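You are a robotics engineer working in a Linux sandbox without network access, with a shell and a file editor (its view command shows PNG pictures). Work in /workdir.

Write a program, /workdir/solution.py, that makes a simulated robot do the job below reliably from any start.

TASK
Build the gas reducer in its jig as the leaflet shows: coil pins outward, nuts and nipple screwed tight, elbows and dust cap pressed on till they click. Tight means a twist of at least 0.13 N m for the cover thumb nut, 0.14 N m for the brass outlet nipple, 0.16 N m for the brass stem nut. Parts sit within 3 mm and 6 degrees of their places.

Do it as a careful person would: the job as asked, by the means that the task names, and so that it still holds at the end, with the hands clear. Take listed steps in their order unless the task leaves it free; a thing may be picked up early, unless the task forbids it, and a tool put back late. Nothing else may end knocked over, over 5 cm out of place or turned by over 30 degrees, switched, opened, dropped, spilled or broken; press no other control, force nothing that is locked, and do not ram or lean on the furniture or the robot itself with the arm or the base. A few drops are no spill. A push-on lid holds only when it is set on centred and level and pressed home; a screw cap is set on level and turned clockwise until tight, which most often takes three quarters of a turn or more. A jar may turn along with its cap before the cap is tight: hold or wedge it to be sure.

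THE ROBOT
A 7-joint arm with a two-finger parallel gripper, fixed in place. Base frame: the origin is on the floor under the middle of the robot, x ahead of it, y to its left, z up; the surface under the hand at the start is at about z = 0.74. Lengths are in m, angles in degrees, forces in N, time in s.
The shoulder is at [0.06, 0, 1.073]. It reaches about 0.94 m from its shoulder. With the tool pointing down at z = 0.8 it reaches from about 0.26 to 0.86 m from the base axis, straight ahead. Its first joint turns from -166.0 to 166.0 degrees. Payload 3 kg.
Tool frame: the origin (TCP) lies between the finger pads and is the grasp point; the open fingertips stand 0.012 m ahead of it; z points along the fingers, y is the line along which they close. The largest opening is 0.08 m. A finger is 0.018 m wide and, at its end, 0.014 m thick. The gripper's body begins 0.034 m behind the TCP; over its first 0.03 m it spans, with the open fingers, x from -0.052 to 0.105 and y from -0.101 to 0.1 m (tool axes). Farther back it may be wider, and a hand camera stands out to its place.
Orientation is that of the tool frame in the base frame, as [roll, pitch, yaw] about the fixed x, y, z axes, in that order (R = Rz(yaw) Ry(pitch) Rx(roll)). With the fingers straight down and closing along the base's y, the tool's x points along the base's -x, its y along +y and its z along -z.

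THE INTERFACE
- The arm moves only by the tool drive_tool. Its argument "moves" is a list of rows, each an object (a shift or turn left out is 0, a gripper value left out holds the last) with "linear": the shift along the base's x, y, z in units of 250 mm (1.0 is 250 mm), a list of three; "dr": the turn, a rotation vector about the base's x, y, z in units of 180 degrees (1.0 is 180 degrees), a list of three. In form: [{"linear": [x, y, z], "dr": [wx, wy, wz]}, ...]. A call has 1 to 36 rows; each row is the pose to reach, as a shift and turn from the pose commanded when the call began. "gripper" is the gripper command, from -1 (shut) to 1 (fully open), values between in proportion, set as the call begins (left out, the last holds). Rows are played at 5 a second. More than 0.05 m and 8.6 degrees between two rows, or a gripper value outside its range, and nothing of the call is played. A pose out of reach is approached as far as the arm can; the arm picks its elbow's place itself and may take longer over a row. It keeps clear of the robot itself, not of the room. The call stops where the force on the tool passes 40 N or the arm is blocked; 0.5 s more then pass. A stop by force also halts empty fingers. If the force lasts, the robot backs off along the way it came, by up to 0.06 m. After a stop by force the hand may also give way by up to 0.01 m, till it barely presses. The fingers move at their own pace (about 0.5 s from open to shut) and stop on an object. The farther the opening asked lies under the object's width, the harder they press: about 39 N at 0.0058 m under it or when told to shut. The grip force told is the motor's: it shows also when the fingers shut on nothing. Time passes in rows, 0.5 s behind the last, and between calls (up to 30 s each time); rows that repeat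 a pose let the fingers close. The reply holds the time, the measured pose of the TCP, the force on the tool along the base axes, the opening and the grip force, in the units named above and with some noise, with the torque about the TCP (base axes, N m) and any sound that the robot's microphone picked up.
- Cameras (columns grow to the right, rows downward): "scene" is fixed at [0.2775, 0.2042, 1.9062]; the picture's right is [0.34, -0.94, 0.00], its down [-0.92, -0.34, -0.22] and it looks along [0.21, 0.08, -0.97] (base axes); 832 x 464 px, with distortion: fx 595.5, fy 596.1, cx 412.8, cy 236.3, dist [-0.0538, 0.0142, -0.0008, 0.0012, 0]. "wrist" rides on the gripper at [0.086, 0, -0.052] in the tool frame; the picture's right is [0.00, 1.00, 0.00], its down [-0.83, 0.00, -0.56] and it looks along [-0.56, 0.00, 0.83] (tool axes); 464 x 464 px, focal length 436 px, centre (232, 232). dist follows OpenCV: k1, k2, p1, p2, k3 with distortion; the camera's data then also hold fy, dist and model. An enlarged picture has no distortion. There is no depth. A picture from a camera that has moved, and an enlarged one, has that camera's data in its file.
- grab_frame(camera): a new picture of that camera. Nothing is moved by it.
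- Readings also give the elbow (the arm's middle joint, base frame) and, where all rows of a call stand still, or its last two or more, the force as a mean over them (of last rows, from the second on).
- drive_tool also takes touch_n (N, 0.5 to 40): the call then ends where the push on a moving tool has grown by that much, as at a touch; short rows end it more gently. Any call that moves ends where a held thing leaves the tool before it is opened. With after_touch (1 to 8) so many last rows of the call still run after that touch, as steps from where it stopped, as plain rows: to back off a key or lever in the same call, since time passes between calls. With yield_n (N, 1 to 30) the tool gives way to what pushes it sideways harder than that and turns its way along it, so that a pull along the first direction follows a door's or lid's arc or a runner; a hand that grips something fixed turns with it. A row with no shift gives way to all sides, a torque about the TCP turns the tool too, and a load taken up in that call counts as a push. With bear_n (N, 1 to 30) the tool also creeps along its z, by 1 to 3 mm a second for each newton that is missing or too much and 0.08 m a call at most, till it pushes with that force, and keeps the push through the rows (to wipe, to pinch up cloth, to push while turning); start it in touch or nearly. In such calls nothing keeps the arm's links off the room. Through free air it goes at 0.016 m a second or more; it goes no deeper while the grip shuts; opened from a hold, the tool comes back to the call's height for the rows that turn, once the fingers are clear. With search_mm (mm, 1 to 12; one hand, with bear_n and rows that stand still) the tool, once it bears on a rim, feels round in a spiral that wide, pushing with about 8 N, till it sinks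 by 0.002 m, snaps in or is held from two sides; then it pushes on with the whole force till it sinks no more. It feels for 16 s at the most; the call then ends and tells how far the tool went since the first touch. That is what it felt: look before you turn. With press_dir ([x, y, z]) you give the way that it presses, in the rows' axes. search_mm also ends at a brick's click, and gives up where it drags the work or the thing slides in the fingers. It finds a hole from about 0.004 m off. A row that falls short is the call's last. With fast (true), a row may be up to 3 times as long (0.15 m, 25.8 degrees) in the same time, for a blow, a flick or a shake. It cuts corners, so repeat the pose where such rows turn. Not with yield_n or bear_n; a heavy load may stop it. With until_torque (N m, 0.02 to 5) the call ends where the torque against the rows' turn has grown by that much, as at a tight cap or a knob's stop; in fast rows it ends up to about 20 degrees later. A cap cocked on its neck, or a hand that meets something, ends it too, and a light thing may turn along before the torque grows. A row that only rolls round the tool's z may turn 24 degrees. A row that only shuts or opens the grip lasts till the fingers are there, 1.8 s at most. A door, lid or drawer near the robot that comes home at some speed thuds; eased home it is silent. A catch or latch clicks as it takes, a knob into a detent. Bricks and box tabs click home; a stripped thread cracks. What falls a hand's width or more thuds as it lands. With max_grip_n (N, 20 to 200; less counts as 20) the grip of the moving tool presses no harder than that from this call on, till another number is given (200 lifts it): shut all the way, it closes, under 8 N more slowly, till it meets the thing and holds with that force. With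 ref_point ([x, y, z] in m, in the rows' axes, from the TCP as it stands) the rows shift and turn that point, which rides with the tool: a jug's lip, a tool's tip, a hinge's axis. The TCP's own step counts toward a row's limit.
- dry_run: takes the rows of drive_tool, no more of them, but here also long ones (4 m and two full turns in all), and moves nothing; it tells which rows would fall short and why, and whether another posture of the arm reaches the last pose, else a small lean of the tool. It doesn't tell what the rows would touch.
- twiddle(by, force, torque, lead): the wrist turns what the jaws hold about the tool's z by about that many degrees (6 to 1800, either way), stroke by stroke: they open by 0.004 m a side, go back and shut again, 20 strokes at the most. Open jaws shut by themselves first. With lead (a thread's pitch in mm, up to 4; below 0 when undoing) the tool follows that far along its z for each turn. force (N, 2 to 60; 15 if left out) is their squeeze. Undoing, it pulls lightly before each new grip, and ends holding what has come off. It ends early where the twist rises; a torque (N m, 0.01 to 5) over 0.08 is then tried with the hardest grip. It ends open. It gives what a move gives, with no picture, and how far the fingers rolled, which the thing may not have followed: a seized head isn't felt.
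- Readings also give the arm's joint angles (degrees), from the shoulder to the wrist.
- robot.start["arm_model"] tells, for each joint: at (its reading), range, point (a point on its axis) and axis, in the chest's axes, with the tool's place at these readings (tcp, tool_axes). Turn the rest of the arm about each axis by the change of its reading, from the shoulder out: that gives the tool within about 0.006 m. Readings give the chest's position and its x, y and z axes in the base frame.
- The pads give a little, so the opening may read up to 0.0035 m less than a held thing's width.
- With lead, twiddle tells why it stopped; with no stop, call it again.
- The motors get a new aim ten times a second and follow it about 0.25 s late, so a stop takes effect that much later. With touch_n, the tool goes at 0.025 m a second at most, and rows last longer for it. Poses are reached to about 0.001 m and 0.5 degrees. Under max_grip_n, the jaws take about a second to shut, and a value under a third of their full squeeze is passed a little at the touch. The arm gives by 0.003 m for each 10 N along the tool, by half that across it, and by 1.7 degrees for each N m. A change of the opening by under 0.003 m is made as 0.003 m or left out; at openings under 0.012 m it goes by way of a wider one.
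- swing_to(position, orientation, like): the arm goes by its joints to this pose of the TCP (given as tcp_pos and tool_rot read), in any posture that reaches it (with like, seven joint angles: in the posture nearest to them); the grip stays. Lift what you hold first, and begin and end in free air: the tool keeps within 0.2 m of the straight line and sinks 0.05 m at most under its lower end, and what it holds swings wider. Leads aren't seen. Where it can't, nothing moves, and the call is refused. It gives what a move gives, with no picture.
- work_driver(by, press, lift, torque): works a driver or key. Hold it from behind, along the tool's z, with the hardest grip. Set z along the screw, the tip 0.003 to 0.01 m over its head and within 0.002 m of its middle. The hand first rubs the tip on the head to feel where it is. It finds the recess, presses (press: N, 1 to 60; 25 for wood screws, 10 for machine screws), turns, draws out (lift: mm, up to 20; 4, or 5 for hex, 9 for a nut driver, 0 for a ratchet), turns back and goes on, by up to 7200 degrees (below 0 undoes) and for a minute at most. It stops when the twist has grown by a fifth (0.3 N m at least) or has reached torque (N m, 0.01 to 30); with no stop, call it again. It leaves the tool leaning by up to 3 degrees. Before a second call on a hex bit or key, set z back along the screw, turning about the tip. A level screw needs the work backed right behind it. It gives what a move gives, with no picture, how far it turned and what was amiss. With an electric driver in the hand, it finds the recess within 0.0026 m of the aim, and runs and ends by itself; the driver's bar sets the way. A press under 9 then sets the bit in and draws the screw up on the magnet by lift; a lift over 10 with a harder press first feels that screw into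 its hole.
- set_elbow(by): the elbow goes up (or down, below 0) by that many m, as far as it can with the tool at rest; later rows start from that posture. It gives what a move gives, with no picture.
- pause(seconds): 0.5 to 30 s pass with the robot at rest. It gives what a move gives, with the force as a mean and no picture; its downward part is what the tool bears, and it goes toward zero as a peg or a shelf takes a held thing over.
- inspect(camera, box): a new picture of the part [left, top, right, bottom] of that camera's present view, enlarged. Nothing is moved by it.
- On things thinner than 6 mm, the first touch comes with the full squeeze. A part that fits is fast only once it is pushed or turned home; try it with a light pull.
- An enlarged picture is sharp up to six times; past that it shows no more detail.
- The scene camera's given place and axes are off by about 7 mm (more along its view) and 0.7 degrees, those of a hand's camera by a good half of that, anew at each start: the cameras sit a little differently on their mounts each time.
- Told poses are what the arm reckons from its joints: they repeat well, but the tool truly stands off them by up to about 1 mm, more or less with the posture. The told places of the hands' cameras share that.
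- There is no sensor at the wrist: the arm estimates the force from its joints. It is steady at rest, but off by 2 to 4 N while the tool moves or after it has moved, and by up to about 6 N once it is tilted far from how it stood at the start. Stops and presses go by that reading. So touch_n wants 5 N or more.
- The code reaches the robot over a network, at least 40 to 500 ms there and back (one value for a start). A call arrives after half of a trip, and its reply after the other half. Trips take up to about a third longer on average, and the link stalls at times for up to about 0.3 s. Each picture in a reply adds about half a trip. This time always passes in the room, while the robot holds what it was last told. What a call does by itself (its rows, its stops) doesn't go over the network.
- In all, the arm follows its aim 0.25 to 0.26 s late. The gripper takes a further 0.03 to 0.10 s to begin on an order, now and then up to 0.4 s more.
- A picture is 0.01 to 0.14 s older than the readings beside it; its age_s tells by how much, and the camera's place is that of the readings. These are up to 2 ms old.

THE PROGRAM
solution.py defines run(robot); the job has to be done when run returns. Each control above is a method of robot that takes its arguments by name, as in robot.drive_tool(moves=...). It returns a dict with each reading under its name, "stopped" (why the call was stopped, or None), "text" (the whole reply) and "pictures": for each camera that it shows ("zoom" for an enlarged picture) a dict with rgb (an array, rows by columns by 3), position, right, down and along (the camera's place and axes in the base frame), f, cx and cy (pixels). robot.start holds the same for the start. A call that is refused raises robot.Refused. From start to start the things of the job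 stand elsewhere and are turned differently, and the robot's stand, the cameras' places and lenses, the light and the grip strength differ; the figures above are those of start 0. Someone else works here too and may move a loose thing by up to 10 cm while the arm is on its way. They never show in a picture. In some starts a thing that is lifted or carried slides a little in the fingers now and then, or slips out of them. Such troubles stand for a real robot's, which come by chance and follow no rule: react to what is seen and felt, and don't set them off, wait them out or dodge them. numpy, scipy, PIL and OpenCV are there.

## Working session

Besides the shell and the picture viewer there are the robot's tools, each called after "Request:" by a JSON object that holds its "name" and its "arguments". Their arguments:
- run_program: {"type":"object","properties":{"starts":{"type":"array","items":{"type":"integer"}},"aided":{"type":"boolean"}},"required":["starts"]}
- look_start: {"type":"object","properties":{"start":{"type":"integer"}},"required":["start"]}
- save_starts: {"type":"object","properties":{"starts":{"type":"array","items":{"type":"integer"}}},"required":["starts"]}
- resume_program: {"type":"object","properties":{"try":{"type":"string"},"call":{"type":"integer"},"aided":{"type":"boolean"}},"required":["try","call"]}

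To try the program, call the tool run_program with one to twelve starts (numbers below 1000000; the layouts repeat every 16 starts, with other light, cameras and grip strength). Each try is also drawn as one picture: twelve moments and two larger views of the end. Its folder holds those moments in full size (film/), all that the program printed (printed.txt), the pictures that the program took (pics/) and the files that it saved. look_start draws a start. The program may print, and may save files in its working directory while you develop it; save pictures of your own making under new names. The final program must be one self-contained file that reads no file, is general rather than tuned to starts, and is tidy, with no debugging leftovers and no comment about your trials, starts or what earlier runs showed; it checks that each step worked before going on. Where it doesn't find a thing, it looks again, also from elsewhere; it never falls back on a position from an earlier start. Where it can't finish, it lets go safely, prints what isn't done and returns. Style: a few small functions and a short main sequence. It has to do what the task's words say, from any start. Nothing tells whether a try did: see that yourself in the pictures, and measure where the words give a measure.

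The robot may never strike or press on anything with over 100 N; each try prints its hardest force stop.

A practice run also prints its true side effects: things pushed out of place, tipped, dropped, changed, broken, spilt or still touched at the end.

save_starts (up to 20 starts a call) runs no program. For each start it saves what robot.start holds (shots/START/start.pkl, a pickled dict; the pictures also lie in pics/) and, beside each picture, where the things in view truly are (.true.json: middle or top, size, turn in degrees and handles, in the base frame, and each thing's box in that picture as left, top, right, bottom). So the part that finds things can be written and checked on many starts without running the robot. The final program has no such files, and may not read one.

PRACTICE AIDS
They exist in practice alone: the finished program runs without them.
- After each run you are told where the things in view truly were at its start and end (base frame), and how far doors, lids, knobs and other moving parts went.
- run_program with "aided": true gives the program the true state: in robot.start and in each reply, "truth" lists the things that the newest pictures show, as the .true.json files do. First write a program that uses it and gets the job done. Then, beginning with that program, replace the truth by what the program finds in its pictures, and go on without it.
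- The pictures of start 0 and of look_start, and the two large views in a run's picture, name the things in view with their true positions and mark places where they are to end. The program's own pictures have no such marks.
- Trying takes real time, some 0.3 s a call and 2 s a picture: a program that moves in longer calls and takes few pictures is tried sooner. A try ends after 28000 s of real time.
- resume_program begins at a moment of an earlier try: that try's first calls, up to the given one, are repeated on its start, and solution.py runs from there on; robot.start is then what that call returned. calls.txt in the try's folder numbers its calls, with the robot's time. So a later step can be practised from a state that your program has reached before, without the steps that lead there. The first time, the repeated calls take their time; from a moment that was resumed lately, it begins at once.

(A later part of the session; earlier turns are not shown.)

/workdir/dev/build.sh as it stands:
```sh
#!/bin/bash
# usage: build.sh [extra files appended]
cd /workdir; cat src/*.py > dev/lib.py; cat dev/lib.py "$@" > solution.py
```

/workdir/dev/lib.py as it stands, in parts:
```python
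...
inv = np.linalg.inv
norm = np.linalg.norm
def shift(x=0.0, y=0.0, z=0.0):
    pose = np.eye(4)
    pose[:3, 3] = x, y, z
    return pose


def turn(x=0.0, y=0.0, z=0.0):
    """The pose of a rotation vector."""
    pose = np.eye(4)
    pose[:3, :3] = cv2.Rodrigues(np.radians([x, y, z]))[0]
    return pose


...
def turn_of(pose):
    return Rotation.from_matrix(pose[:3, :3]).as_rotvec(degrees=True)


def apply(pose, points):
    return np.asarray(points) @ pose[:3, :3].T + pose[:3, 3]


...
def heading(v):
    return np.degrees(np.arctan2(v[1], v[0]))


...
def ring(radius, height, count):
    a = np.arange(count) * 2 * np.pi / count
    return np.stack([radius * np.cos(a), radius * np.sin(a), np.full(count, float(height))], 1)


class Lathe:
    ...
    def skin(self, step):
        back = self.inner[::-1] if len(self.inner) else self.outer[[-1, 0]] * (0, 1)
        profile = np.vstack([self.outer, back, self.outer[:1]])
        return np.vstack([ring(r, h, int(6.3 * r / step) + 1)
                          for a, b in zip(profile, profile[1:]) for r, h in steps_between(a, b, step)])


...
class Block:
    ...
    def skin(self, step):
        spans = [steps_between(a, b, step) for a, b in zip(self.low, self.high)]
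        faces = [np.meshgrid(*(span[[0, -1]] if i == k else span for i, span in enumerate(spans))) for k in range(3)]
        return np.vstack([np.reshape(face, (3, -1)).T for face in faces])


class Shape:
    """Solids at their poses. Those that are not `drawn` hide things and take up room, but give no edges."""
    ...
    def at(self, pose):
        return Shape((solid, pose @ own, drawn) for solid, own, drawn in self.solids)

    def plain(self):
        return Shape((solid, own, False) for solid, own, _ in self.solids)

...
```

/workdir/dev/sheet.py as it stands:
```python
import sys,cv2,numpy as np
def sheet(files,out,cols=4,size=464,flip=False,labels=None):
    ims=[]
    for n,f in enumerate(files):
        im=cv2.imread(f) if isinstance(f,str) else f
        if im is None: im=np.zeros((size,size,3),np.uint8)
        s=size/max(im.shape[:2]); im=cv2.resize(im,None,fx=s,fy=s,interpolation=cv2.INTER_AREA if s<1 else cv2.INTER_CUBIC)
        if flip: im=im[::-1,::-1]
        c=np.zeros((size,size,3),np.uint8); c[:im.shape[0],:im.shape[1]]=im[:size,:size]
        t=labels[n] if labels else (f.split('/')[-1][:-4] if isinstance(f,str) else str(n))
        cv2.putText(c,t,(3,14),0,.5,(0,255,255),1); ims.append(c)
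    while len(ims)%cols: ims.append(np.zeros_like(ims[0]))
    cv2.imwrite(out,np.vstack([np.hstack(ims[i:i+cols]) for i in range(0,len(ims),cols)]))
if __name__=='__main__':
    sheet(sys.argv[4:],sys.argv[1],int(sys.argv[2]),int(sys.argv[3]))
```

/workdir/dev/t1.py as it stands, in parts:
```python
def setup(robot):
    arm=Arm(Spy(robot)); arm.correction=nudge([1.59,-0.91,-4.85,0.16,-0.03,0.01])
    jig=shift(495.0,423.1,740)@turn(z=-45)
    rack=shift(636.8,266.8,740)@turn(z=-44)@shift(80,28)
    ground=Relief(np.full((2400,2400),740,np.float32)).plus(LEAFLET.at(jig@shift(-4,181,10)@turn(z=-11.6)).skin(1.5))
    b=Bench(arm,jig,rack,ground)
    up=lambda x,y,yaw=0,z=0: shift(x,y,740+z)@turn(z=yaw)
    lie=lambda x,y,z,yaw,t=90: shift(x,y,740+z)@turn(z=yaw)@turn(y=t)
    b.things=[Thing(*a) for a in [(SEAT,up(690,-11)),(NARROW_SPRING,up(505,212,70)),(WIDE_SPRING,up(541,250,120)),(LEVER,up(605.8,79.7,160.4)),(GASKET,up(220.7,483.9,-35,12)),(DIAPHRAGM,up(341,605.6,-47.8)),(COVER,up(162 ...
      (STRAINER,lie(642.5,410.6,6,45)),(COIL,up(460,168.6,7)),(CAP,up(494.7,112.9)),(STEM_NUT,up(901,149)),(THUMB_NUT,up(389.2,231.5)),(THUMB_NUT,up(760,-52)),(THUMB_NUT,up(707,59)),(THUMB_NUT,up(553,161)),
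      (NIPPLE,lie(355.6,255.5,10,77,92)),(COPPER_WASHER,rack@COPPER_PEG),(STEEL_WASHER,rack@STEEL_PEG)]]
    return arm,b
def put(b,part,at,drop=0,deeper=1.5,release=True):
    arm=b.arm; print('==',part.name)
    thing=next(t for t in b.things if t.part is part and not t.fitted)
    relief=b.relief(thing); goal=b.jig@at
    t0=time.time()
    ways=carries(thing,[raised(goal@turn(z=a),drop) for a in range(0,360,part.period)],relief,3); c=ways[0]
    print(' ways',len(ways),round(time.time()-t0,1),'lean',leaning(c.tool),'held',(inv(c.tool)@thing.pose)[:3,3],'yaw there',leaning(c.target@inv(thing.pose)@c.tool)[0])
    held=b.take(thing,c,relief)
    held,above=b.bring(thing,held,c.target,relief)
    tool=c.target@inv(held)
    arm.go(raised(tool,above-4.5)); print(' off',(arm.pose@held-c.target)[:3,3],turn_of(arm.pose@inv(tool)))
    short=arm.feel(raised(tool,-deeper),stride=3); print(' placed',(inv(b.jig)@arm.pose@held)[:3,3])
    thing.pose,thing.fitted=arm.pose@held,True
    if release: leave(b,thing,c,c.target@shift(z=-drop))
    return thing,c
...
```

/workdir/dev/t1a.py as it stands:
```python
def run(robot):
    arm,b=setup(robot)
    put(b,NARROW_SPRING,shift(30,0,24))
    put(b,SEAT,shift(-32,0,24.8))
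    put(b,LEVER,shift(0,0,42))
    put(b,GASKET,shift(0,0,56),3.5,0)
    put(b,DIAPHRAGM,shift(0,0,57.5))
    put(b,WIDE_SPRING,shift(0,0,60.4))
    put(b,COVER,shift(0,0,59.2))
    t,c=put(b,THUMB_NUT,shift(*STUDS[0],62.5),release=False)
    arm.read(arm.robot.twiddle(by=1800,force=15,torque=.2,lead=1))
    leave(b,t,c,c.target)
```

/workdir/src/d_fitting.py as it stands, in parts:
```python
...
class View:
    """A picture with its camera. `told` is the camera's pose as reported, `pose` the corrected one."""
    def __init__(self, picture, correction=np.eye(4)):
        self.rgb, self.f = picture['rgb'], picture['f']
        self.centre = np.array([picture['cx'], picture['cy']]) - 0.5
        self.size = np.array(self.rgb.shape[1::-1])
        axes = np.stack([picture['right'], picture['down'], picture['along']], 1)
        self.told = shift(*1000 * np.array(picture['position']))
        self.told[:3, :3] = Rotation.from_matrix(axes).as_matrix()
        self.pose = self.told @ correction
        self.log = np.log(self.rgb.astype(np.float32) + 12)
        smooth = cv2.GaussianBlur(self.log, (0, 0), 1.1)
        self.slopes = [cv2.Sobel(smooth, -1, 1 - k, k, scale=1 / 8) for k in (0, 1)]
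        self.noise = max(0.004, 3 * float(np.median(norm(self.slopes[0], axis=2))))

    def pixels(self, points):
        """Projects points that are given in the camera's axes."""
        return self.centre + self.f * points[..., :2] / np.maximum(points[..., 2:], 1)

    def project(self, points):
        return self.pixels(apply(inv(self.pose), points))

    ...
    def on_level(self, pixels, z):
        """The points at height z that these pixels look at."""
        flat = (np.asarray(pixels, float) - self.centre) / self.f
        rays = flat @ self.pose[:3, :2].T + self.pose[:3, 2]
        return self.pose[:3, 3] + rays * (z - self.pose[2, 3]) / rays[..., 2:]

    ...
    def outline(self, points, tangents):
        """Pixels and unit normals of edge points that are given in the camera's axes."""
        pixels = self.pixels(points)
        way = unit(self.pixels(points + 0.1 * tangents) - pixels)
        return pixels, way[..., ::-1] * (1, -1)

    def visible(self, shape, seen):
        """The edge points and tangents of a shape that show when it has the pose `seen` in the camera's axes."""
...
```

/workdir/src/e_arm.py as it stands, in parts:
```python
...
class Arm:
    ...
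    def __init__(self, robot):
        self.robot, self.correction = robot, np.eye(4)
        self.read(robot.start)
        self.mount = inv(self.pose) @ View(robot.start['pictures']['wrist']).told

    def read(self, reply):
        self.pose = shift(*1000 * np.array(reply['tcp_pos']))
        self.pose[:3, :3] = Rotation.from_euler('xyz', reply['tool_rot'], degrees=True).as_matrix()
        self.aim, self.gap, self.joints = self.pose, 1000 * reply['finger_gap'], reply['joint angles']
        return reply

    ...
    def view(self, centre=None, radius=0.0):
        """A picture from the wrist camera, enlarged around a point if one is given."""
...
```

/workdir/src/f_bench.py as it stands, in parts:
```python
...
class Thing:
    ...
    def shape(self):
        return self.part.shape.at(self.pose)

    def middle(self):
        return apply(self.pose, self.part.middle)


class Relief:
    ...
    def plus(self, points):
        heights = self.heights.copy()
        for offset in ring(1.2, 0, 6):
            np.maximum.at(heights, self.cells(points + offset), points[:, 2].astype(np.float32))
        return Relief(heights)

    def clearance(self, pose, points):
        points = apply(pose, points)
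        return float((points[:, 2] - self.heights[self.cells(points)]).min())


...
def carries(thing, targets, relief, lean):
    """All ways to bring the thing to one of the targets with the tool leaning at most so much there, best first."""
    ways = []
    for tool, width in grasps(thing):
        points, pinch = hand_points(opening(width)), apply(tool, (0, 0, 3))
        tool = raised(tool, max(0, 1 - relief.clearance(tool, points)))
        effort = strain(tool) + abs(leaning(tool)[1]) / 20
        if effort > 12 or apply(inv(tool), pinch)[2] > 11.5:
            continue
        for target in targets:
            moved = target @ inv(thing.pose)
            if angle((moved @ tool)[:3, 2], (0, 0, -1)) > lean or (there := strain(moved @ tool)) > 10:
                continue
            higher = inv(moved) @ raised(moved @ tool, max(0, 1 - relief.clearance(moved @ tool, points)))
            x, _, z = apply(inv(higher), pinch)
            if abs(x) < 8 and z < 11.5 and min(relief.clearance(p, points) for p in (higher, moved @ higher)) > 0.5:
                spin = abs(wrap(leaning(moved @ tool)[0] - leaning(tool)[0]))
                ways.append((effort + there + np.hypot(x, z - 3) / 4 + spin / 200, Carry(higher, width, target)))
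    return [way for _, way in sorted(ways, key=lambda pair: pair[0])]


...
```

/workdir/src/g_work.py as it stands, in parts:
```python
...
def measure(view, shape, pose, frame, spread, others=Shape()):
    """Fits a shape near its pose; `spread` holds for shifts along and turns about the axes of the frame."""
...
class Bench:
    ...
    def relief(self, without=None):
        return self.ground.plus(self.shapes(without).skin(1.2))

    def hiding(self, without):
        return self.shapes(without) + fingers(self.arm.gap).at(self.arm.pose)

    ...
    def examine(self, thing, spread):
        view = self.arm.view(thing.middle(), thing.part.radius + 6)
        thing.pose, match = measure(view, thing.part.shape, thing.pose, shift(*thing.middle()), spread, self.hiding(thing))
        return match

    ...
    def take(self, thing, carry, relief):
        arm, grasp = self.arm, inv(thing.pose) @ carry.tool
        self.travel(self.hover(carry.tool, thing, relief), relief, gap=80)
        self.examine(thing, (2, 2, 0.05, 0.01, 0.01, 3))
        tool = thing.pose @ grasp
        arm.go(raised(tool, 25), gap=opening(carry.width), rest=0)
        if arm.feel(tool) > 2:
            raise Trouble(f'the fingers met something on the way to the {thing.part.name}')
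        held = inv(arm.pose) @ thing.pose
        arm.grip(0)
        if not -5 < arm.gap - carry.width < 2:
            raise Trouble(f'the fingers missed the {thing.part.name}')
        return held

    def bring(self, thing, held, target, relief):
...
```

Request:
{"name": "run_program", "arguments": {"starts": [0]}}

```text
start 0: the program crashed; ended at 89 s after 59 calls; force stops 0; side effects: rd diaphragm is still touched; picture: runs/009_start0/film.png
truly, at the start (base frame, m): brass valve seat middle [0.69, -0.011, 0.749], turned 5.0 degrees; narrow lever spring middle [0.505, 0.212, 0.749], turned 70.0 degrees; rocker lever middle [0.606, 0.08, 0.746], turned 161.0 degrees; lugged cover gasket middle [0.221, 0.484, 0.753], turned -35.0 degrees; main diaphragm middle [0.341, 0.606, 0.748], turned -48.0 degrees; wide cover spring middle [0.541, 0.25, 0.75], turned 120.0 degrees; domed cover middle [0.163, 0.707, 0.754], turned -62.0 degrees; copper outlet washer middle [0.637, 0.267, 0.77], turned -44.0 degrees; gauze inlet strainer middle [0.653, 0.421, 0.746], turned 135.0 degrees; blue reducer coil middle [0.455, 0.168, 0.76], turned -83.0 degrees; steel coil washer middle [0.675, 0.23, 0.77], turned -44.0 degrees; cover thumb nut middle [0.39, 0.231, 0.748], turned 50.0 degrees; cover thumb nut middle [0.76, -0.052, 0.748], turned -18.0 degrees; cover thumb nut middle [0.707, 0.059, 0.748], turned 162.0 degrees; cover thumb nut middle [0.553, 0.161, 0.748], turned 99.0 degrees; water elbow middle [0.868, 0.289, 0.75], turned -54.0 degrees
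truly, at the end (base frame, m): rocker lever middle [0.495, 0.424, 0.788], turned -45.0 degrees; lugged cover gasket middle [0.495, 0.424, 0.797], turned -45.0 degrees; main diaphragm middle [0.341, 0.606, 0.748], turned -48.0 degrees; wide cover spring middle [0.541, 0.25, 0.75], turned 120.0 degrees; domed cover middle [0.163, 0.707, 0.754], turned -62.0 degrees; copper outlet washer middle [0.637, 0.267, 0.77], turned -44.0 degrees; gauze inlet strainer middle [0.653, 0.421, 0.746], turned 135.0 degrees; blue reducer coil middle [0.455, 0.168, 0.76], turned -83.0 degrees; steel coil washer middle [0.675, 0.23, 0.77], turned -44.0 degrees; cover thumb nut middle [0.39, 0.231, 0.748], turned 50.0 degrees; cover thumb nut middle [0.76, -0.052, 0.748], turned -18.0 degrees; cover thumb nut middle [0.707, 0.059, 0.748], turned 162.0 degrees; cover thumb nut middle [0.553, 0.161, 0.748], turned 99.0 degrees; water elbow middle [0.868, 0.289, 0.75], turned -54.0 degrees; water elbow middle [0.844, 0.366, 0.75], turned -42.0 degrees; brass outlet nipple middle [0.363, 0.285, 0.749], turned 77.0 degrees
  11   40 -100] 
  m9 d [0.03 0.29 1.22] [-1.76  0.37 -0.37] match 0.45
 final [-0.08  0.06 43.22]
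== gasket
 ways 18 0.0 lean [145.  -0.  -0.] held [ 0.   62.75  3.75] yaw there 135.0
    drive {'gripper': 1.0} t 66.7 [256.7 534.8 869.5] F [0.0, -1.0, -0.4] gap 79.6 0.0 j [ 79  21  -9 123   5  36 -79] 
  m10 d [-0.31  0.26 -0.01] [-0.    0.    0.03] match 0.58
    drive {'gripper': -0.57} t 68.6 [256.7 535.6 780.8] F [-0.7, 0.2, 0.7] gap 16.9 0.0 j [ 76  33  -6 121   7  27 -80] 
    drive {'touch_n': 8} t 70.3 [257.  535.3 755.8] F [-1.9, -0.8, 0.5] gap 16.9 0.1 j [ 77  36  -6 120   9  25 -82] 
    drive {'gripper': -1.0} t 71.5 [256.9 535.3 755.8] F [-2.2, -0.7, 0.2] gap 10.4 39.5 j [ 77  36  -6 120   9  24 -81] 
  m11 d [-0.08 -0.7  -1.14] [-2.3  -0.81 -0.81] match 0.48
 off [ 0.2   0.09 13.47] [-0.01  0.01 -0.05]
    drive {'touch_n': 8} t 77.9 [539.4 467.6 808.7] F [-1.4, -1.1, 1.8] gap 10.4 38.9 j [ 56  42 -12 100  12  38 -97] stopped in row 5: TOUCH
 placed [-0.8   0.64 65.85]
    drive {'gripper': -0.57} t 78.9 [539.8 466.6 808.7] F [-0.2, -1.2, -0.5] gap 17.3 0.0 j [ 56  42 -12 100  12  38 -98] 
    drive {'gripper': 1.0} t 81.6 [539.3 466.4 922.5] F [1.1, -2.2, -0.4] gap 79.9 0.1 j [ 56  30 -14 101   8  48 -95] 
  m12 d [-0.34  1.5   0.03] [-0.49  0.05 -0.07] match 0.55
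 final [-1.29  0.82 56.03]
== diaphragm
 ways 9 0.0 lean [87.2 -0.   0. ] held [ 0.   0.  13.7] yaw there 90.00000000000003
    drive {'gripper': 1.0} t 85.1 [341.3 605.6 868. ] F [-0.5, 0.0, -0.4] gap 79.9 0.1 j [ 81  36 -18  99  15  47 -31] 
  m13 d [-0.09  0.54  0.05] [-0.    0.    0.05] match 0.73
    drive {'gripper': -0.5} t 86.8 [341.3 605.9 779.1] F [-0.1, -0.7, 0.4] gap 20.5 0.0 j [ 79  46 -15  97  18  39 -33] 
    drive {'touch_n': 8} t 88.9 [341.  605.5 756.3] F [-0.8, -0.9, 1.4] gap 20.2 0.0 j [ 78  49 -14  96  18  37 -33] stopped in row 6: TOUCH
Traceback (most recent call last):
  File "solution.py", line 793, in run
    put(b,DIAPHRAGM,shift(0,0,57.5))
    ~~~^^^^^^^^^^^^^^^^^^^^^^^^^^^^^
  File "solution.py", line 773, in put
    held=b.take(thing,c,relief)
  File "solution.py", line 707, in take
    raise Trouble(f'the fingers met something on the way to the {thing.part.name}')
<run_path>.Trouble: the fingers met something on the way to the diaphragm
```

```bash
cd /workdir; cut -c1-200 runs/009_start0/printed.txt | head -48; python3 dev/sheet.py pics/s.png 4 400 runs/009_start0/m0{01,02,03,04,05,06,07,08,09,10,11,12}.jpg
```

```text
== narrow spring
 ways 285 0.3 lean [130.  -0.   0.] held [ 0. -0. 16.] yaw there 134.99999999999997
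    drive {'gripper': 1.0} t 5.0 [505.6 212.6 800. ] F [-0.4, -2.6, -0.4] gap 79.9 0.1 j [  47   23  -18  137   20   22 -119] 
    drive {'gripper': 1.0} t 6.0 [504.7 212.1 799.8] F [-0.4, -2.4, -0.9] gap 79.9 0.1 j [  47   23  -18  138   20   22 -119] 
  m1 d [0.01 0.74 0.01] [-0.   -0.    0.21] match 0.52
    drive {'gripper': -0.5} t 7.0 [505.2 212.3 780.9] F [-1.6, -0.3, -0.7] gap 20.2 0.1 j [  45   26  -16  136   21   20 -120] 
    drive {'touch_n': 8} t 8.5 [505.6 212.6 756.2] F [-1.0, -0.7, 0.7] gap 20.2 0.1 j [  43   30  -14  135   23   18 -121] 
    drive {'gripper': -1.0} t 9.7 [505.6 212.7 755.9] F [-1.3, -1.2, 0.4] gap 12.2 39.0 j [  42   30  -14  135   23   18 -121] 
  m2 d [ 0.32 -1.04  0.01] [-0.86 -0.36  0.12] match 0.35
 off [ 0.33  0.29 11.41] [-0.07 -0.27  0.3 ]
    drive {'touch_n': 8} t 15.8 [515.9 402.6 779.4] F [1.4, 1.9, -1.1] gap 12.2 38.9 j [  56   38  -14  113   17   30 -105] 
 placed [29.17  1.03 23.21]
    drive {'gripper': -0.5} t 17.7 [516.  402.6 779.1] F [-0.9, -0.8, -0.9] gap 20.2 0.1 j [  56   38  -14  113   17   30 -105] 
    drive {'gripper': 1.0} t 20.0 [515.9 401.5 819.7] F [-1.2, -1.1, 0.9] gap 79.9 0.0 j [  57   33  -15  114   15   34 -103] 
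  m3 d [-0.1   1.22  0.73] [-0.22  0.04 -0.12] match 0.53
 final [29.08  0.76 24.73]
== valve seat
 ways 95 0.3 lean [120.  -0.  -0.] held [ 0.   0.  21.3] yaw there 134.99999999999997
    drive {'gripper': 1.0} t 24.5 [689.8 -11.2 802.7] F [-0.5, 0.8, 0.3] gap 79.9 0.0 j [  21   39  -22  108   23   38 -135] 
  m4 d [ 0.18  0.72 -0.  ] [-0.  0.  0.] match 0.86
    drive {'gripper': -0.43} t 25.6 [690.2 -11.3 786.6] F [0.1, -1.4, -1.3] gap 23.0 0.0 j [  21   42  -22  107   25   36 -137] 
    drive {'touch_n': 8} t 27.3 [690.2  -9.8 760.7] F [-0.7, -0.5, -0.2] gap 23.0 0.0 j [  20   45  -20  106   26   34 -137] 
    drive {'gripper': -1.0} t 28.5 [690.1  -9.9 760.7] F [-0.7, -0.4, -0.2] gap 14.8 38.8 j [  20   45  -20  106   26   34 -137] 
  m5 d [ 0.12 -0.31 -0.15] [-0.25  0.37 -0.  ] match 0.86
 off [0.16 0.13 9.74] [-0.01  0.2  -0.29]
    drive {'touch_n': 8} t 35.6 [471.7 447.7 785.8] F [-0.5, -1.4, 4.6] gap 14.8 38.7 j [ 61  37 -13 113  16  32 -99] 
 placed [-33.43   1.03  25.24]
    drive {'gripper': -0.43} t 37.2 [471.6 447.8 785.8] F [0.4, -1.4, -0.1] gap 22.7 0.1 j [ 61  37 -14 113  16  32 -99] 
    drive {'gripper': 1.0} t 39.6 [471.5 446.2 825.1] F [-0.5, -1.0, -0.8] gap 79.9 0.0 j [ 62  32 -15 114  14  35 -97] 
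  m6 d [-0.5   1.95 -0.21] [-0.4  -0.12  0.  ] match 0.86
 final [-33.68   0.99  24.59]
== lever
 ways 2 0.0 lean [-19.6   0.    0. ] held [-12.   -0.   13.7] yaw there 135.00000000000003
    drive {'gripper': 1.0} t 44.5 [587.8 102.4 833.6] F [-1.3, -0.4, -0.5] gap 79.9 0.0 j [ 60  32 -47 127  40  37  -5] 
    drive {'gripper': 1.0} t 46.1 [594.3  83.5 824.2] F [-0.5, -0.2, 0.8] gap 79.9 0.2 j [ 58  35 -48 126  44  37  -1] 
  m7 d [0.21 0.02 0.  ] [-0.   -0.    0.44] match 0.49
    drive {'gripper': -0.55} t 47.3 [595.1  83.  778.5] F [0.1, -1.5, -1.3] gap 18.4 0.0 j [ 53  40 -41 124  49  34  -5] 
    drive {'touch_n': 8} t 48.9 [594.9  83.8 753.4] F [0.0, -3.1, 0.6] gap 18.4 0.0 j [ 51  43 -38 122  52  32  -6] 
    drive {'gripper': -1.0} t 50.0 [594.9  83.8 753.5] F [-0.3, -2.8, 0.8] gap 11.2 38.9 j [ 50  43 -37 122  52  32  -7] 
  m8 d [-0.7   0.16 -0.86] [0.27 0.52 0.8 ] match 0.52
 off [ 0.01  0.34 12.29] [ 0.18 -0.06 -0.17]
    drive {'touch_n': 8} t 59.5 [503.4 415.4 795.5] F [-1.1, 1.6, 2.4] gap 11.2 39.0 j [  56   36  -13  113   15   32 -103] stopped in row 5: TOUCH
 placed [-1.15  0.63 42.99]
    drive {'gripper': -0.55} t 60.6 [503.9 414.1 795.5] F [-0.4, -1.4, 0.8] gap 18.0 0.0 j [  56   36  -13  114   15   32 -103] 
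    drive {'gripper': 1.0} t 63.1 [503.7 413.8 866.4] F [-0.3, -0.7, -0.3] gap 79.6 0.0 j [  57   27  -15  115   11   40 -100] 
  m9 d [0.03 0.29 1.22] [-1.76  0.37 -0.37] match 0.45
 final [-0.08  0.06 43.22]
== gasket
```

View /workdir/pics/s.png

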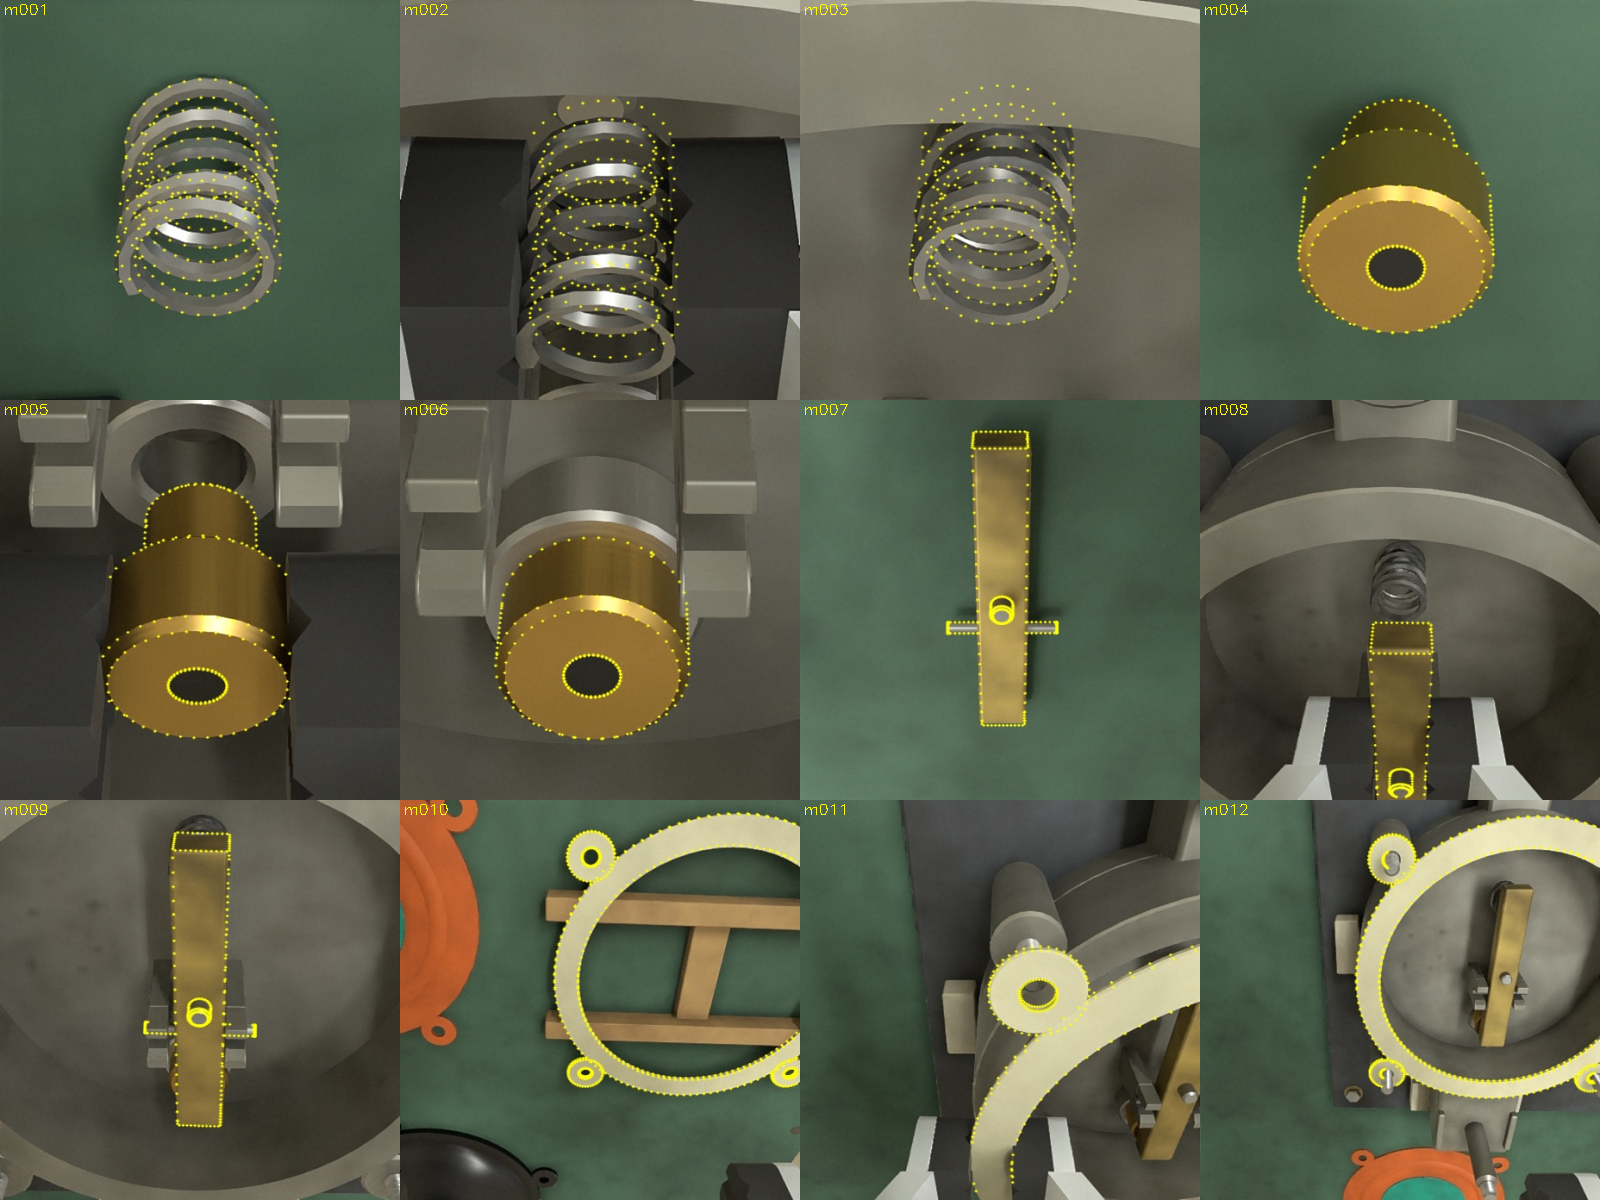

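```bash
cd /workdir; python3 - <<'E'
s=open('src/d_fitting.py').read()
s=s.replace('''        self.rgb, self.f = picture['rgb'], picture['f']
''','''        self.picture, self.correction, self.rgb, self.f = picture, correction, picture['rgb'], picture['f']
''')
s=s.replace('''    def pixels(self, points):''','''    def coarser(self, point, scale):
        """The same view with at most that many pixels to a millimetre at this point."""
        size = int(self.size[0] * min(1, scale * apply(inv(self.pose), point)[2] / self.f))
        lens = {key: self.picture[key] * size / self.size[0] for key in ('f', 'cx', 'cy')}
        rgb = cv2.resize(self.rgb, (size, size), interpolation=cv2.INTER_AREA)
        return View({**self.picture, **lens, 'rgb': rgb}, self.correction)

    @functools.cached_property
    def edginess(self):
        """For eight directions, how surely an edge runs across that direction at each pixel."""
        grid = np.stack(np.meshgrid(*map(np.arange, self.size)), -1)
        contrast = np.array([self.contrast(grid, way[:2]) for way in ring(1, 0, 16)[:8]], np.float32)
        return contrast ** 2 / (contrast ** 2 + 6)

    def pixels(self, points):''')
s+='''

def slide(maps, layers, pixels, reach):
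    """The mean of the maps under these pixels, for every shift of them within reach."""
    padded = np.pad(maps, ((0, 0), (reach, reach), (reach, reach)))
    windows = np.lib.stride_tricks.sliding_window_view(padded, (2 * reach + 1,) * 2, (1, 2))
    columns, rows = np.round(pixels).astype(int).T
    return windows[layers, rows, columns].mean(0)


def scan(view, shape, poses, middle, reach, others=Shape()):
    """Slides a shape level from each of these poses over the picture; returns (score, pose), the best first."""
    found = []
    for pose in poses:
        seen, centre = inv(view.pose) @ pose, apply(pose, middle)
        points, tangents = view.visible(shape + others.plain().at(inv(pose)), seen)
        if len(points) > 20:
            pixels, normals = view.outline(apply(seen, points), tangents @ seen[:3, :3].T)
            span = int(reach * view.f / apply(seen, middle)[2]) + 1
            score = slide(view.edginess, np.round(heading(normals.T) / 22.5).astype(int) % 8, pixels, span)
            step = np.array(np.unravel_index(score.argmax(), score.shape))[::-1] - span
            found.append((score.max(), shift(*view.on_level(view.project(centre) + step, centre[2]) - centre) @ pose))
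    return sorted(found, key=lambda pair: -pair[0])
'''
open('src/d_fitting.py','w').write(s)
s=open('src/f_bench.py').read()
s=s.replace('''    ways = []
''','''    ways, here = [], relief.plus(thing.shape().skin(1.2))
''').replace("1 - relief.clearance(tool, points)","1 - here.clearance(tool, points)").replace("min(relief.clearance(p, points) for p in (higher, moved @ higher)) > 0.5","min(here.clearance(higher, points), relief.clearance(moved @ higher, points)) > 0.5")
open('src/f_bench.py','w').write(s)
s=open('src/g_work.py').read()
s=s.replace('''        thing.pose, match = measure(''','''        if isinstance(thing.part.shape.solids[0][0], Spring):
            found = scan(view.coarser(thing.middle(), 4), thing.part.shape, [thing.pose @ turn(z=a) for a in range(0, 360, 20)], thing.part.middle, 3, self.hiding(thing))
            print([round(float(f[0]), 2) for f in found]); thing.pose = found[0][1]
        thing.pose, match = measure(''')
s=s.replace('''        arm, grasp = self.arm, inv(thing.pose) @ carry.tool
''','''        arm, before = self.arm, thing.middle()
''').replace("tool = thing.pose @ grasp","tool = shift(*thing.middle() - before) @ carry.tool")
open('src/g_work.py','w').write(s)
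s=open('src/e_arm.py').read()
s=s.replace('''        self.read(robot.start)
        self.mount = inv(self.pose) @ View(robot.start['pictures']['wrist']).told''','''        picture = self.read(robot.grab_frame(camera='wrist'))['pictures']['wrist']
        self.mount = inv(self.pose) @ View(picture).told''')
open('src/e_arm.py','w').write(s)
s=open('dev/t1.py').read()
s=s.replace('shift(495.0,423.1,740)','shift(494.8,424.5,740)')
s=s.replace("    tool=c.target@inv(held)\n","    if part.period==15: c.target=min((c.target@turn(z=a) for a in range(360)),key=lambda t:norm(turn_of(t@inv(arm.pose@held))))\n    tool=c.target@inv(held)\n")
s=s.replace("    held,above=b.bring(","    if part.period==15: c.target=c.target@inv(inv(c.tool)@P0)@held@shift(*-(inv(inv(c.tool)@P0)@held)[:3,3])\n    held,above=b.bring(").replace("    t0=time.time()\n","    t0=time.time(); P0=thing.pose\n")
open('dev/t1.py','w').write(s)
E
bash dev/build.sh dev/hooks.py dev/t1.py dev/t1a.py; grep -n "tcp_pos" runs/005_start0/printed.txt | head -2; python3 -c "
import pickle; print(pickle.load(open('runs/005_start0/nut0.pkl','rb')).keys())"
```

```text
dict_keys(['stopped', 'text', '7.28 times; it has an f, cx and cy of its own', 'truth', 'pictures'])
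```

Request:
{"name": "run_program", "arguments": {"starts": [0]}}

```text
start 0: the program crashed; ended at 0 s after 1 calls; force stops 0; side effects: none; picture: runs/010_start0/film.png
truly, at the start (base frame, m): brass valve seat middle [0.69, -0.011, 0.749], turned 5.0 degrees; narrow lever spring middle [0.505, 0.212, 0.749], turned 70.0 degrees; rocker lever middle [0.606, 0.08, 0.746], turned 161.0 degrees; lugged cover gasket middle [0.221, 0.484, 0.753], turned -35.0 degrees; main diaphragm middle [0.341, 0.606, 0.748], turned -48.0 degrees; wide cover spring middle [0.541, 0.25, 0.75], turned 120.0 degrees; domed cover middle [0.163, 0.707, 0.754], turned -62.0 degrees; copper outlet washer middle [0.637, 0.267, 0.77], turned -44.0 degrees; gauze inlet strainer middle [0.653, 0.421, 0.746], turned 135.0 degrees; blue reducer coil middle [0.455, 0.168, 0.76], turned -83.0 degrees; steel coil washer middle [0.675, 0.23, 0.77], turned -44.0 degrees; cover thumb nut middle [0.39, 0.231, 0.748], turned 50.0 degrees; cover thumb nut middle [0.76, -0.052, 0.748], turned -18.0 degrees; cover thumb nut middle [0.707, 0.059, 0.748], turned 162.0 degrees; cover thumb nut middle [0.553, 0.161, 0.748], turned 99.0 degrees; water elbow middle [0.868, 0.289, 0.75], turned -54.0 degrees
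truly, at the end (base frame, m): brass valve seat middle [0.69, -0.011, 0.749], turned 5.0 degrees; narrow lever spring middle [0.505, 0.212, 0.749], turned 70.0 degrees; rocker lever middle [0.606, 0.08, 0.746], turned 161.0 degrees; lugged cover gasket middle [0.221, 0.484, 0.753], turned -35.0 degrees; main diaphragm middle [0.341, 0.606, 0.748], turned -48.0 degrees; wide cover spring middle [0.541, 0.25, 0.75], turned 120.0 degrees; domed cover middle [0.163, 0.707, 0.754], turned -62.0 degrees; copper outlet washer middle [0.637, 0.267, 0.77], turned -44.0 degrees; gauze inlet strainer middle [0.653, 0.421, 0.746], turned 135.0 degrees; blue reducer coil middle [0.455, 0.168, 0.76], turned -83.0 degrees; steel coil washer middle [0.675, 0.23, 0.77], turned -44.0 degrees; cover thumb nut middle [0.39, 0.231, 0.748], turned 50.0 degrees; cover thumb nut middle [0.76, -0.052, 0.748], turned -18.0 degrees; cover thumb nut middle [0.707, 0.059, 0.748], turned 162.0 degrees; cover thumb nut middle [0.553, 0.161, 0.748], turned 99.0 degrees; water elbow middle [0.868, 0.289, 0.75], turned -54.0 degrees
Traceback (most recent call last):
  File "solution.py", line 830, in run
    arm,b=setup(robot)
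          ~~~~~^^^^^^^
  File "solution.py", line 795, in setup
    arm=Arm(Spy(robot)); arm.correction=nudge([1.59,-0.91,-4.85,0.16,-0.03,0.01])
  File "solution.py", line 524, in __init__
    picture = self.read(robot.grab_frame(camera='wrist'))['pictures']['wrist']
              ~~~~~~~~~^^^^^^^^^^^^^^^^^^^^^^^^^^^^^^^^^^
  File "solution.py", line 528, in read
    self.pose = shift(*1000 * np.array(reply['tcp_pos']))
                                       ~~~~~^^^^^^^^^^^
KeyError: 'tcp_pos'
```

```bash
cd /workdir; python3 - <<'E'
s=open('src/e_arm.py').read()
s=s.replace('''        picture = self.read(robot.grab_frame(camera='wrist'))['pictures']['wrist']
        self.mount = inv(self.pose) @ View(picture).told''','''        self.read(robot.start)
        self.mount = inv(self.pose) @ self.view().told''')
open('src/e_arm.py','w').write(s)
s=open('dev/hooks.py').read()
s+='''
def quiet(f):
    def run(robot):
        import sys,io,traceback
        out=sys.stdout; log=open('log.txt','w'); sys.stdout=log
        try: f(robot)
        except Exception: traceback.print_exc(file=log); print(traceback.format_exc()[-300:],file=out)
        finally: sys.stdout=out; log.close()
    return run
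'''
open('dev/hooks.py','w').write(s)
E
sed -i '1i @quiet' dev/t1a.py; bash dev/build.sh dev/hooks.py dev/t1.py dev/t1a.py
```

```text
(no output)
```

Request:
{"name": "run_program", "arguments": {"starts": [0]}}

```text
start 0: the program ran to its end; ended at 219 s after 110 calls; force stops 0; side effects: none; picture: runs/011_start0/film.png
truly, at the start (base frame, m): brass valve seat middle [0.69, -0.011, 0.749], turned 5.0 degrees; narrow lever spring middle [0.505, 0.212, 0.749], turned 70.0 degrees; rocker lever middle [0.606, 0.08, 0.746], turned 161.0 degrees; lugged cover gasket middle [0.221, 0.484, 0.753], turned -35.0 degrees; main diaphragm middle [0.341, 0.606, 0.748], turned -48.0 degrees; wide cover spring middle [0.541, 0.25, 0.75], turned 120.0 degrees; domed cover middle [0.163, 0.707, 0.754], turned -62.0 degrees; copper outlet washer middle [0.637, 0.267, 0.77], turned -44.0 degrees; gauze inlet strainer middle [0.653, 0.421, 0.746], turned 135.0 degrees; blue reducer coil middle [0.455, 0.168, 0.76], turned -83.0 degrees; steel coil washer middle [0.675, 0.23, 0.77], turned -44.0 degrees; cover thumb nut middle [0.39, 0.231, 0.748], turned 50.0 degrees; cover thumb nut middle [0.76, -0.052, 0.748], turned -18.0 degrees; cover thumb nut middle [0.707, 0.059, 0.748], turned 162.0 degrees; cover thumb nut middle [0.553, 0.161, 0.748], turned 99.0 degrees; water elbow middle [0.868, 0.289, 0.75], turned -54.0 degrees
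truly, at the end (base frame, m): lugged cover gasket middle [0.496, 0.424, 0.797], turned -45.0 degrees; main diaphragm middle [0.496, 0.424, 0.805], turned -45.0 degrees; domed cover middle [0.496, 0.424, 0.813], turned -45.0 degrees; copper outlet washer middle [0.637, 0.267, 0.77], turned -44.0 degrees; gauze inlet strainer middle [0.653, 0.421, 0.746], turned 135.0 degrees; blue reducer coil middle [0.455, 0.168, 0.76], turned -83.0 degrees; steel coil washer middle [0.675, 0.23, 0.77], turned -44.0 degrees; cover thumb nut middle [0.495, 0.499, 0.814], turned 72.0 degrees; cover thumb nut middle [0.76, -0.052, 0.748], turned -18.0 degrees; cover thumb nut middle [0.707, 0.059, 0.748], turned 162.0 degrees; cover thumb nut middle [0.553, 0.161, 0.748], turned 99.0 degrees; water elbow middle [0.868, 0.289, 0.75], turned -54.0 degrees; water elbow middle [0.844, 0.366, 0.75], turned -42.0 degrees; brass outlet nipple middle [0.363, 0.285, 0.749], turned 77.0 degrees; inlet dust cap middle [0.495, 0.113, 0.752], turned -25.0 degrees; brass stem nut middle [0.901, 0.149, 0.748], turned -179.0 degrees
```

```bash
cd /workdir; grep -v "drive {'gripper': \(1.0\|-0\)" runs/011_start0/log.txt | cut -c1-330
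```

```text
== narrow spring
 ways 285 0.3 lean [130.  -0.   0.] held [ 0. -0. 16.] yaw there 134.99999999999997
[0.67, 0.67, 0.66, 0.66, 0.66, 0.66, 0.65, 0.65, 0.65, 0.64, 0.64, 0.64, 0.64, 0.64, 0.63, 0.63, 0.62, 0.62]
  m1 d [-0.08 -0.19  0.01] [-0.    0.   -1.97] match 0.53
    drive {'touch_n': 8} t 9.7 [505.4 212.8 755.5] F [-0.4, -1.7, 1.4] gap 20.2 0.1 j [  43   30  -14  135   23   17 -121] 
    drive {'gripper': -1.0} t 10.8 [505.4 212.8 755.6] F [-0.6, -1.6, 1.3] gap 12.2 38.8 j [  43   30  -14  135   23   17 -121] 
  m2 d [ 0.4  -0.17 -0.11] [0.38 0.57 0.05] match 0.35
 off [-0.31  0.35 11.91] [-0.14 -0.1  -0.14]
    drive {'touch_n': 8} t 17.0 [515.9 404.1 778.2] F [-0.3, -2.6, 0.4] gap 12.2 39.3 j [  56   38  -15  112   18   32 -105] 
 placed [29.53  0.46 22.81]
[0.53, 0.52, 0.52, 0.52, 0.52, 0.52, 0.52, 0.51, 0.51, 0.51, 0.5, 0.5, 0.5, 0.5, 0.5, 0.5, 0.49, 0.49]
  m3 d [-0.11 -0.07  0.02] [ 1.9   2.97 -0.15] match 0.4
 final [27.01  0.08 24.04]
== valve seat
 ways 95 0.3 lean [120.  -0.  -0.] held [ 0.   0.  21.3] yaw there 134.99999999999997
  m4 d [ 0.01  0.71 -0.  ] [-0. -0.  0.] match 0.86
    drive {'touch_n': 8} t 28.6 [690.3 -10.4 760.9] F [-0.2, -1.0, 0.4] gap 23.0 0.2 j [  19   44  -20  106   26   34 -137] 
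    drive {'gripper': -1.0} t 29.7 [690.2 -10.4 760.9] F [-0.4, -1.1, 0.4] gap 14.8 39.7 j [  19   44  -20  106   26   34 -137] 
  m5 d [ 0.2  -0.36 -0.12] [-0.16  0.26  0.  ] match 0.86
 off [ 0.16 -0.72  9.72] [-0.23  0.14 -0.1 ]
    drive {'touch_n': 8} t 36.7 [472.3 447.6 785.7] F [-2.0, -2.6, 5.0] gap 14.8 39.3 j [ 61  37 -14 113  16  32 -98] 
 placed [-32.23   0.49  24.92]
  m6 d [ 0.06  0.45 -0.27] [-0.2  -0.19  0.  ] match 0.88
 final [-32.23   0.35  24.53]
== lever
 ways 2 0.0 lean [-19.6   0.    0. ] held [-12.    0.   13.7] yaw there 135.00000000000003
  m7 d [ 0.16 -0.05  0.  ] [0.   0.   0.44] match 0.48
    drive {'touch_n': 8} t 50.3 [594.4  83.7 754.1] F [0.1, -0.5, -0.4] gap 18.4 0.0 j [ 50  43 -37 123  52  32  -6] 
    drive {'gripper': -1.0} t 51.4 [594.3  83.7 754.1] F [-0.4, -0.8, -0.3] gap 11.2 38.8 j [ 50  43 -37 123  52  32  -6] 
  m8 d [-0.74  0.   -0.62] [0.34 0.36 0.76] match 0.54
 off [-0.14 -0.26 12.6 ] [0.34 0.14 0.28]
    drive {'touch_n': 8} t 60.5 [503.9 415.8 796. ] F [-1.9, -1.6, 4.5] gap 11.2 39.1 j [  57   36  -14  113   15   34 -103] 
 placed [-0.36  0.26 42.49]
  m9 d [-0.82  0.63 -0.63] [-2.22  1.08  0.38] match 0.44
 final [-0.94 -0.37 41.38]
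== gasket
 ways 18 0.0 lean [145.  -0.  -0.] held [ 0.   62.75  3.75] yaw there 135.0
  m10 d [ 0.02  0.2  -0.03] [-0.   -0.    0.03] match 0.58
    drive {'touch_n': 8} t 71.6 [257.2 535.7 755.8] F [-0.1, 0.0, -0.2] gap 17.6 0.0 j [ 77  36  -7 120  10  24 -82] 
    drive {'gripper': -1.0} t 72.7 [257.1 535.6 755.7] F [0.0, 0.0, 0.0] gap 10.4 39.1 j [ 77  36  -6 120  10  24 -82] 
  m11 d [-0.05 -0.88 -1.07] [-2.07 -0.63 -0.01] match 0.51
 off [-0.25 -0.04 12.75] [-0.24 -0.14  0.26]
    drive {'touch_n': 8} t 79.2 [539.  468.4 808.6] F [-0.5, -1.2, -0.1] gap 10.4 39.2 j [ 57  42 -14 100  14  38 -99] stopped in row 5: TOUCH
 placed [ 0.13 -0.06 65.95]
  m12 d [-0.24  0.05  0.38] [-0.53  0.01 -0.23] match 0.55
 final [-0.2  -0.14 56.38]
== diaphragm
 ways 9 0.0 lean [87.2 -0.   0. ] held [ 0.   0.  16.6] yaw there 90.00000000000003
  m13 d [-0.15  0.67  0.1 ] [0.   0.   0.06] match 0.71
    drive {'touch_n': 8} t 90.2 [341.1 606.2 756.5] F [-0.1, -0.6, 1.0] gap 20.5 0.1 j [ 80  49 -16  96  19  37 -33] 
    drive {'gripper': -1.0} t 91.3 [341.1 606.1 756.6] F [-0.3, -0.9, 0.5] gap 11.9 38.8 j [ 80  49 -16  96  19  37 -33] 
  m14 d [ 0.06 -0.38 -0.59] [ 0.07  0.49 -0.04] match 0.53
 off [ 0.11  0.1  14.09] [0.01 0.03 0.1 ]
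    drive {'touch_n': 8} t 97.7 [494.8 425.1 813.7] F [-0.3, -1.3, 4.0] gap 11.9 38.8 j [ 65  35 -21 114  21  35 -59] 
 placed [-0.3   0.46 57.89]
  m15 d [-0.37  0.86 -0.09] [-0.26  0.13  0.1 ] match 0.64
 final [-0.86  0.31 57.41]
== wide spring
 ways 304 0.3 lean [60. -0.  0.] held [ 0. -0. 17.] yaw there 59.99999999999997
[0.73, 0.71, 0.71, 0.69, 0.67, 0.66, 0.66, 0.66, 0.66, 0.66, 0.65, 0.64, 0.64, 0.64, 0.63, 0.61, 0.6, 0.59]
  m16 d [-0.09 -0.13 -0.02] [-0.    0.   -1.84] match 0.44
    drive {'touch_n': 8} t 108.7 [542.  250.9 756.4] F [-1.0, -2.0, 0.9] gap 25.2 0.0 j [ 53  36 -22 124  31  25 -54] 
    drive {'gripper': -1.0} t 109.9 [542.  251.  756.4] F [-0.9, -2.3, 0.8] gap 17.3 38.9 j [ 53  36 -22 124  31  25 -54] 
  m17 d [-0.04 -0.29  0.21] [-0.4   1.22 -0.22] match 0.46
 off [-0.15 -0.42 13.47] [ 0.1  -0.18  0.01]
    drive {'touch_n': 8} t 116.3 [495.1 425.1 817.7] F [0.0, -1.8, 0.7] gap 17.3 38.8 j [ 70  35 -25 114  25  35 -32] stopped in row 6: TOUCH
 placed [-0.01  0.35 61.07]
[0.75, 0.73, 0.72, 0.72, 0.72, 0.68, 0.67, 0.66, 0.66, 0.66, 0.65, 0.65, 0.64, 0.64, 0.64, 0.63, 0.62, 0.62]
  m18 d [-0.19 -0.4   0.34] [-0.63  0.55  1.54] match 0.51
 final [-0.32  0.74 60.74]
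== cover
 ways 12 0.0 lean [72.8 -0.   0. ] held [ 0.   -0.   28.97] yaw there 90.00000000000003
  m19 d [0.01 0.4  0.1 ] [0.   0.   0.04] match 0.57
    drive {'touch_n': 8} t 127.5 [162.4 707.9 769. ] F [-0.1, -0.7, 0.8] gap 39.6 0.2 j [ 94  55 -16  83  18  45  -1] 
    drive {'gripper': -1.0} t 128.6 [162.5 707.9 768.9] F [0.4, -0.2, 0.9] gap 31.7 38.9 j [ 94  55 -16  83  18  45  -1] 
  m20 d [-0.17 -0.1  -0.15] [-0.37 -0.   -0.15] match 0.5
 off [-0.22  0.21 22.85] [ 0.1  -0.03 -0.21]
    drive {'touch_n': 8} t 136.4 [495.  425.  828.2] F [-0.5, -2.1, 3.2] gap 31.7 39.0 j [ 65  33 -21 114  19  37 -58] 
 placed [-0.23  0.49 59.45]
  m21 d [-0.47  0.21  0.47] [ 0.28  0.21 -0.03] match 0.54
 final [-0.57 -0.17 59.67]
== thumb nut
 ways 380 0.4 lean [75. -0.  0.] held [-0.   -0.   14.46] yaw there 75.00000000000003
  m22 d [ 0.42 -0.12 -0.  ] [-0.  0.  0.] match 0.73
    drive {'touch_n': 8} t 147.0 [389.2 231.4 754.6] F [0.4, -0.4, 0.4] gap 26.6 0.0 j [ 54  23 -12 150  33   8 -65] 
    drive {'gripper': -1.0} t 148.2 [389.1 231.4 754.6] F [-0.2, -0.4, 0.1] gap 18.0 39.1 j [ 54  23 -12 151  33   8 -65] 
  m23 d [-0.6   0.24  0.18] [-0.14 -0.16 -0.01] match 0.73
 off [0.16 0.45 9.42] [ 0.26 -0.03  0.01]
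    drive {'touch_n': 8} t 154.1 [494.5 499.3 823.8] F [-0.8, -0.2, 1.4] gap 18.0 39.1 j [ 69  41 -22 100  21  43 -39] stopped in row 3: TOUCH
 placed [-53.37  53.46  69.02]
    twidd {'by': 1800, 'force': 15, 'torque': 0.2, 'lead': 1} t 214.1 [495.5 499.6 821.6] F [0.6, -0.1, -0.5] gap 29.2 0.1 j [ 73  43 -26  99  26  44 118] fingers rolled: 1060.0 | strokes: 7
  m24 d [-0.01  0.32  2.18] [ 3.88  0.42 -0.  ] match 0.25
 final [-53.69  53.59  64.7 ]
    set_e {'by': 0.2} t 218.5 [495.2 499.5 863.6] F [-0.6, -1.2, -1.4] gap 79.6 0.1 j [ 76  39 -31 100  26  48 118] out of reach, approached as far as the arm can: row 1
```

```bash
cd /workdir; ls -l --time-style=full-iso runs/011_start0/ | awk '{print $7,$9}' | cut -c1-8,19- | tr '\n' ' '; tail -8 runs/011_start0/calls.txt;  python3 dev/sheet.py pics/s.png 4 400 runs/011_start0/m0{01,02,03,14,16,17,18,19,20,21,23,24}.jpg
```

```text
  00:00:00 calls.txt 20:02:03 film 00:00:00 film.png 20:01:45 log.txt 19:55:45 m001.jpg 19:55:55 m002.jpg 19:56:04 m003.jpg 19:56:08 m004.jpg 19:56:15 m005.jpg 19:56:21 m006.jpg 19:56:26 m007.jpg 19:56:36 m008.jpg 19:56:44 m009.jpg 19:56:48 m010.jpg 19:56:57 m011.jpg 19:57:06 m012.jpg 19:57:10 m013.jpg 19:57:19 m014.jpg 19:57:38 m015.jpg 19:57:43 m016.jpg 19:57:53 m017.jpg 19:58:03 m018.jpg 19:58:07 m019.jpg 19:58:19 m020.jpg 19:58:31 m021.jpg 19:58:35 m022.jpg 19:58:44 m023.jpg 20:01:44 m024.jpg 20:01:44 pics 19:55:39 printed.txt 19:55:38 solution.py 103 153.0 s drive_tool
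104 154.1 s drive_tool
105 214.1 s twiddle
106 215.1 s drive_tool
107 215.8 s drive_tool
108 217.4 s drive_tool
109 217.4 s inspect
110 218.5 s set_elbow
```

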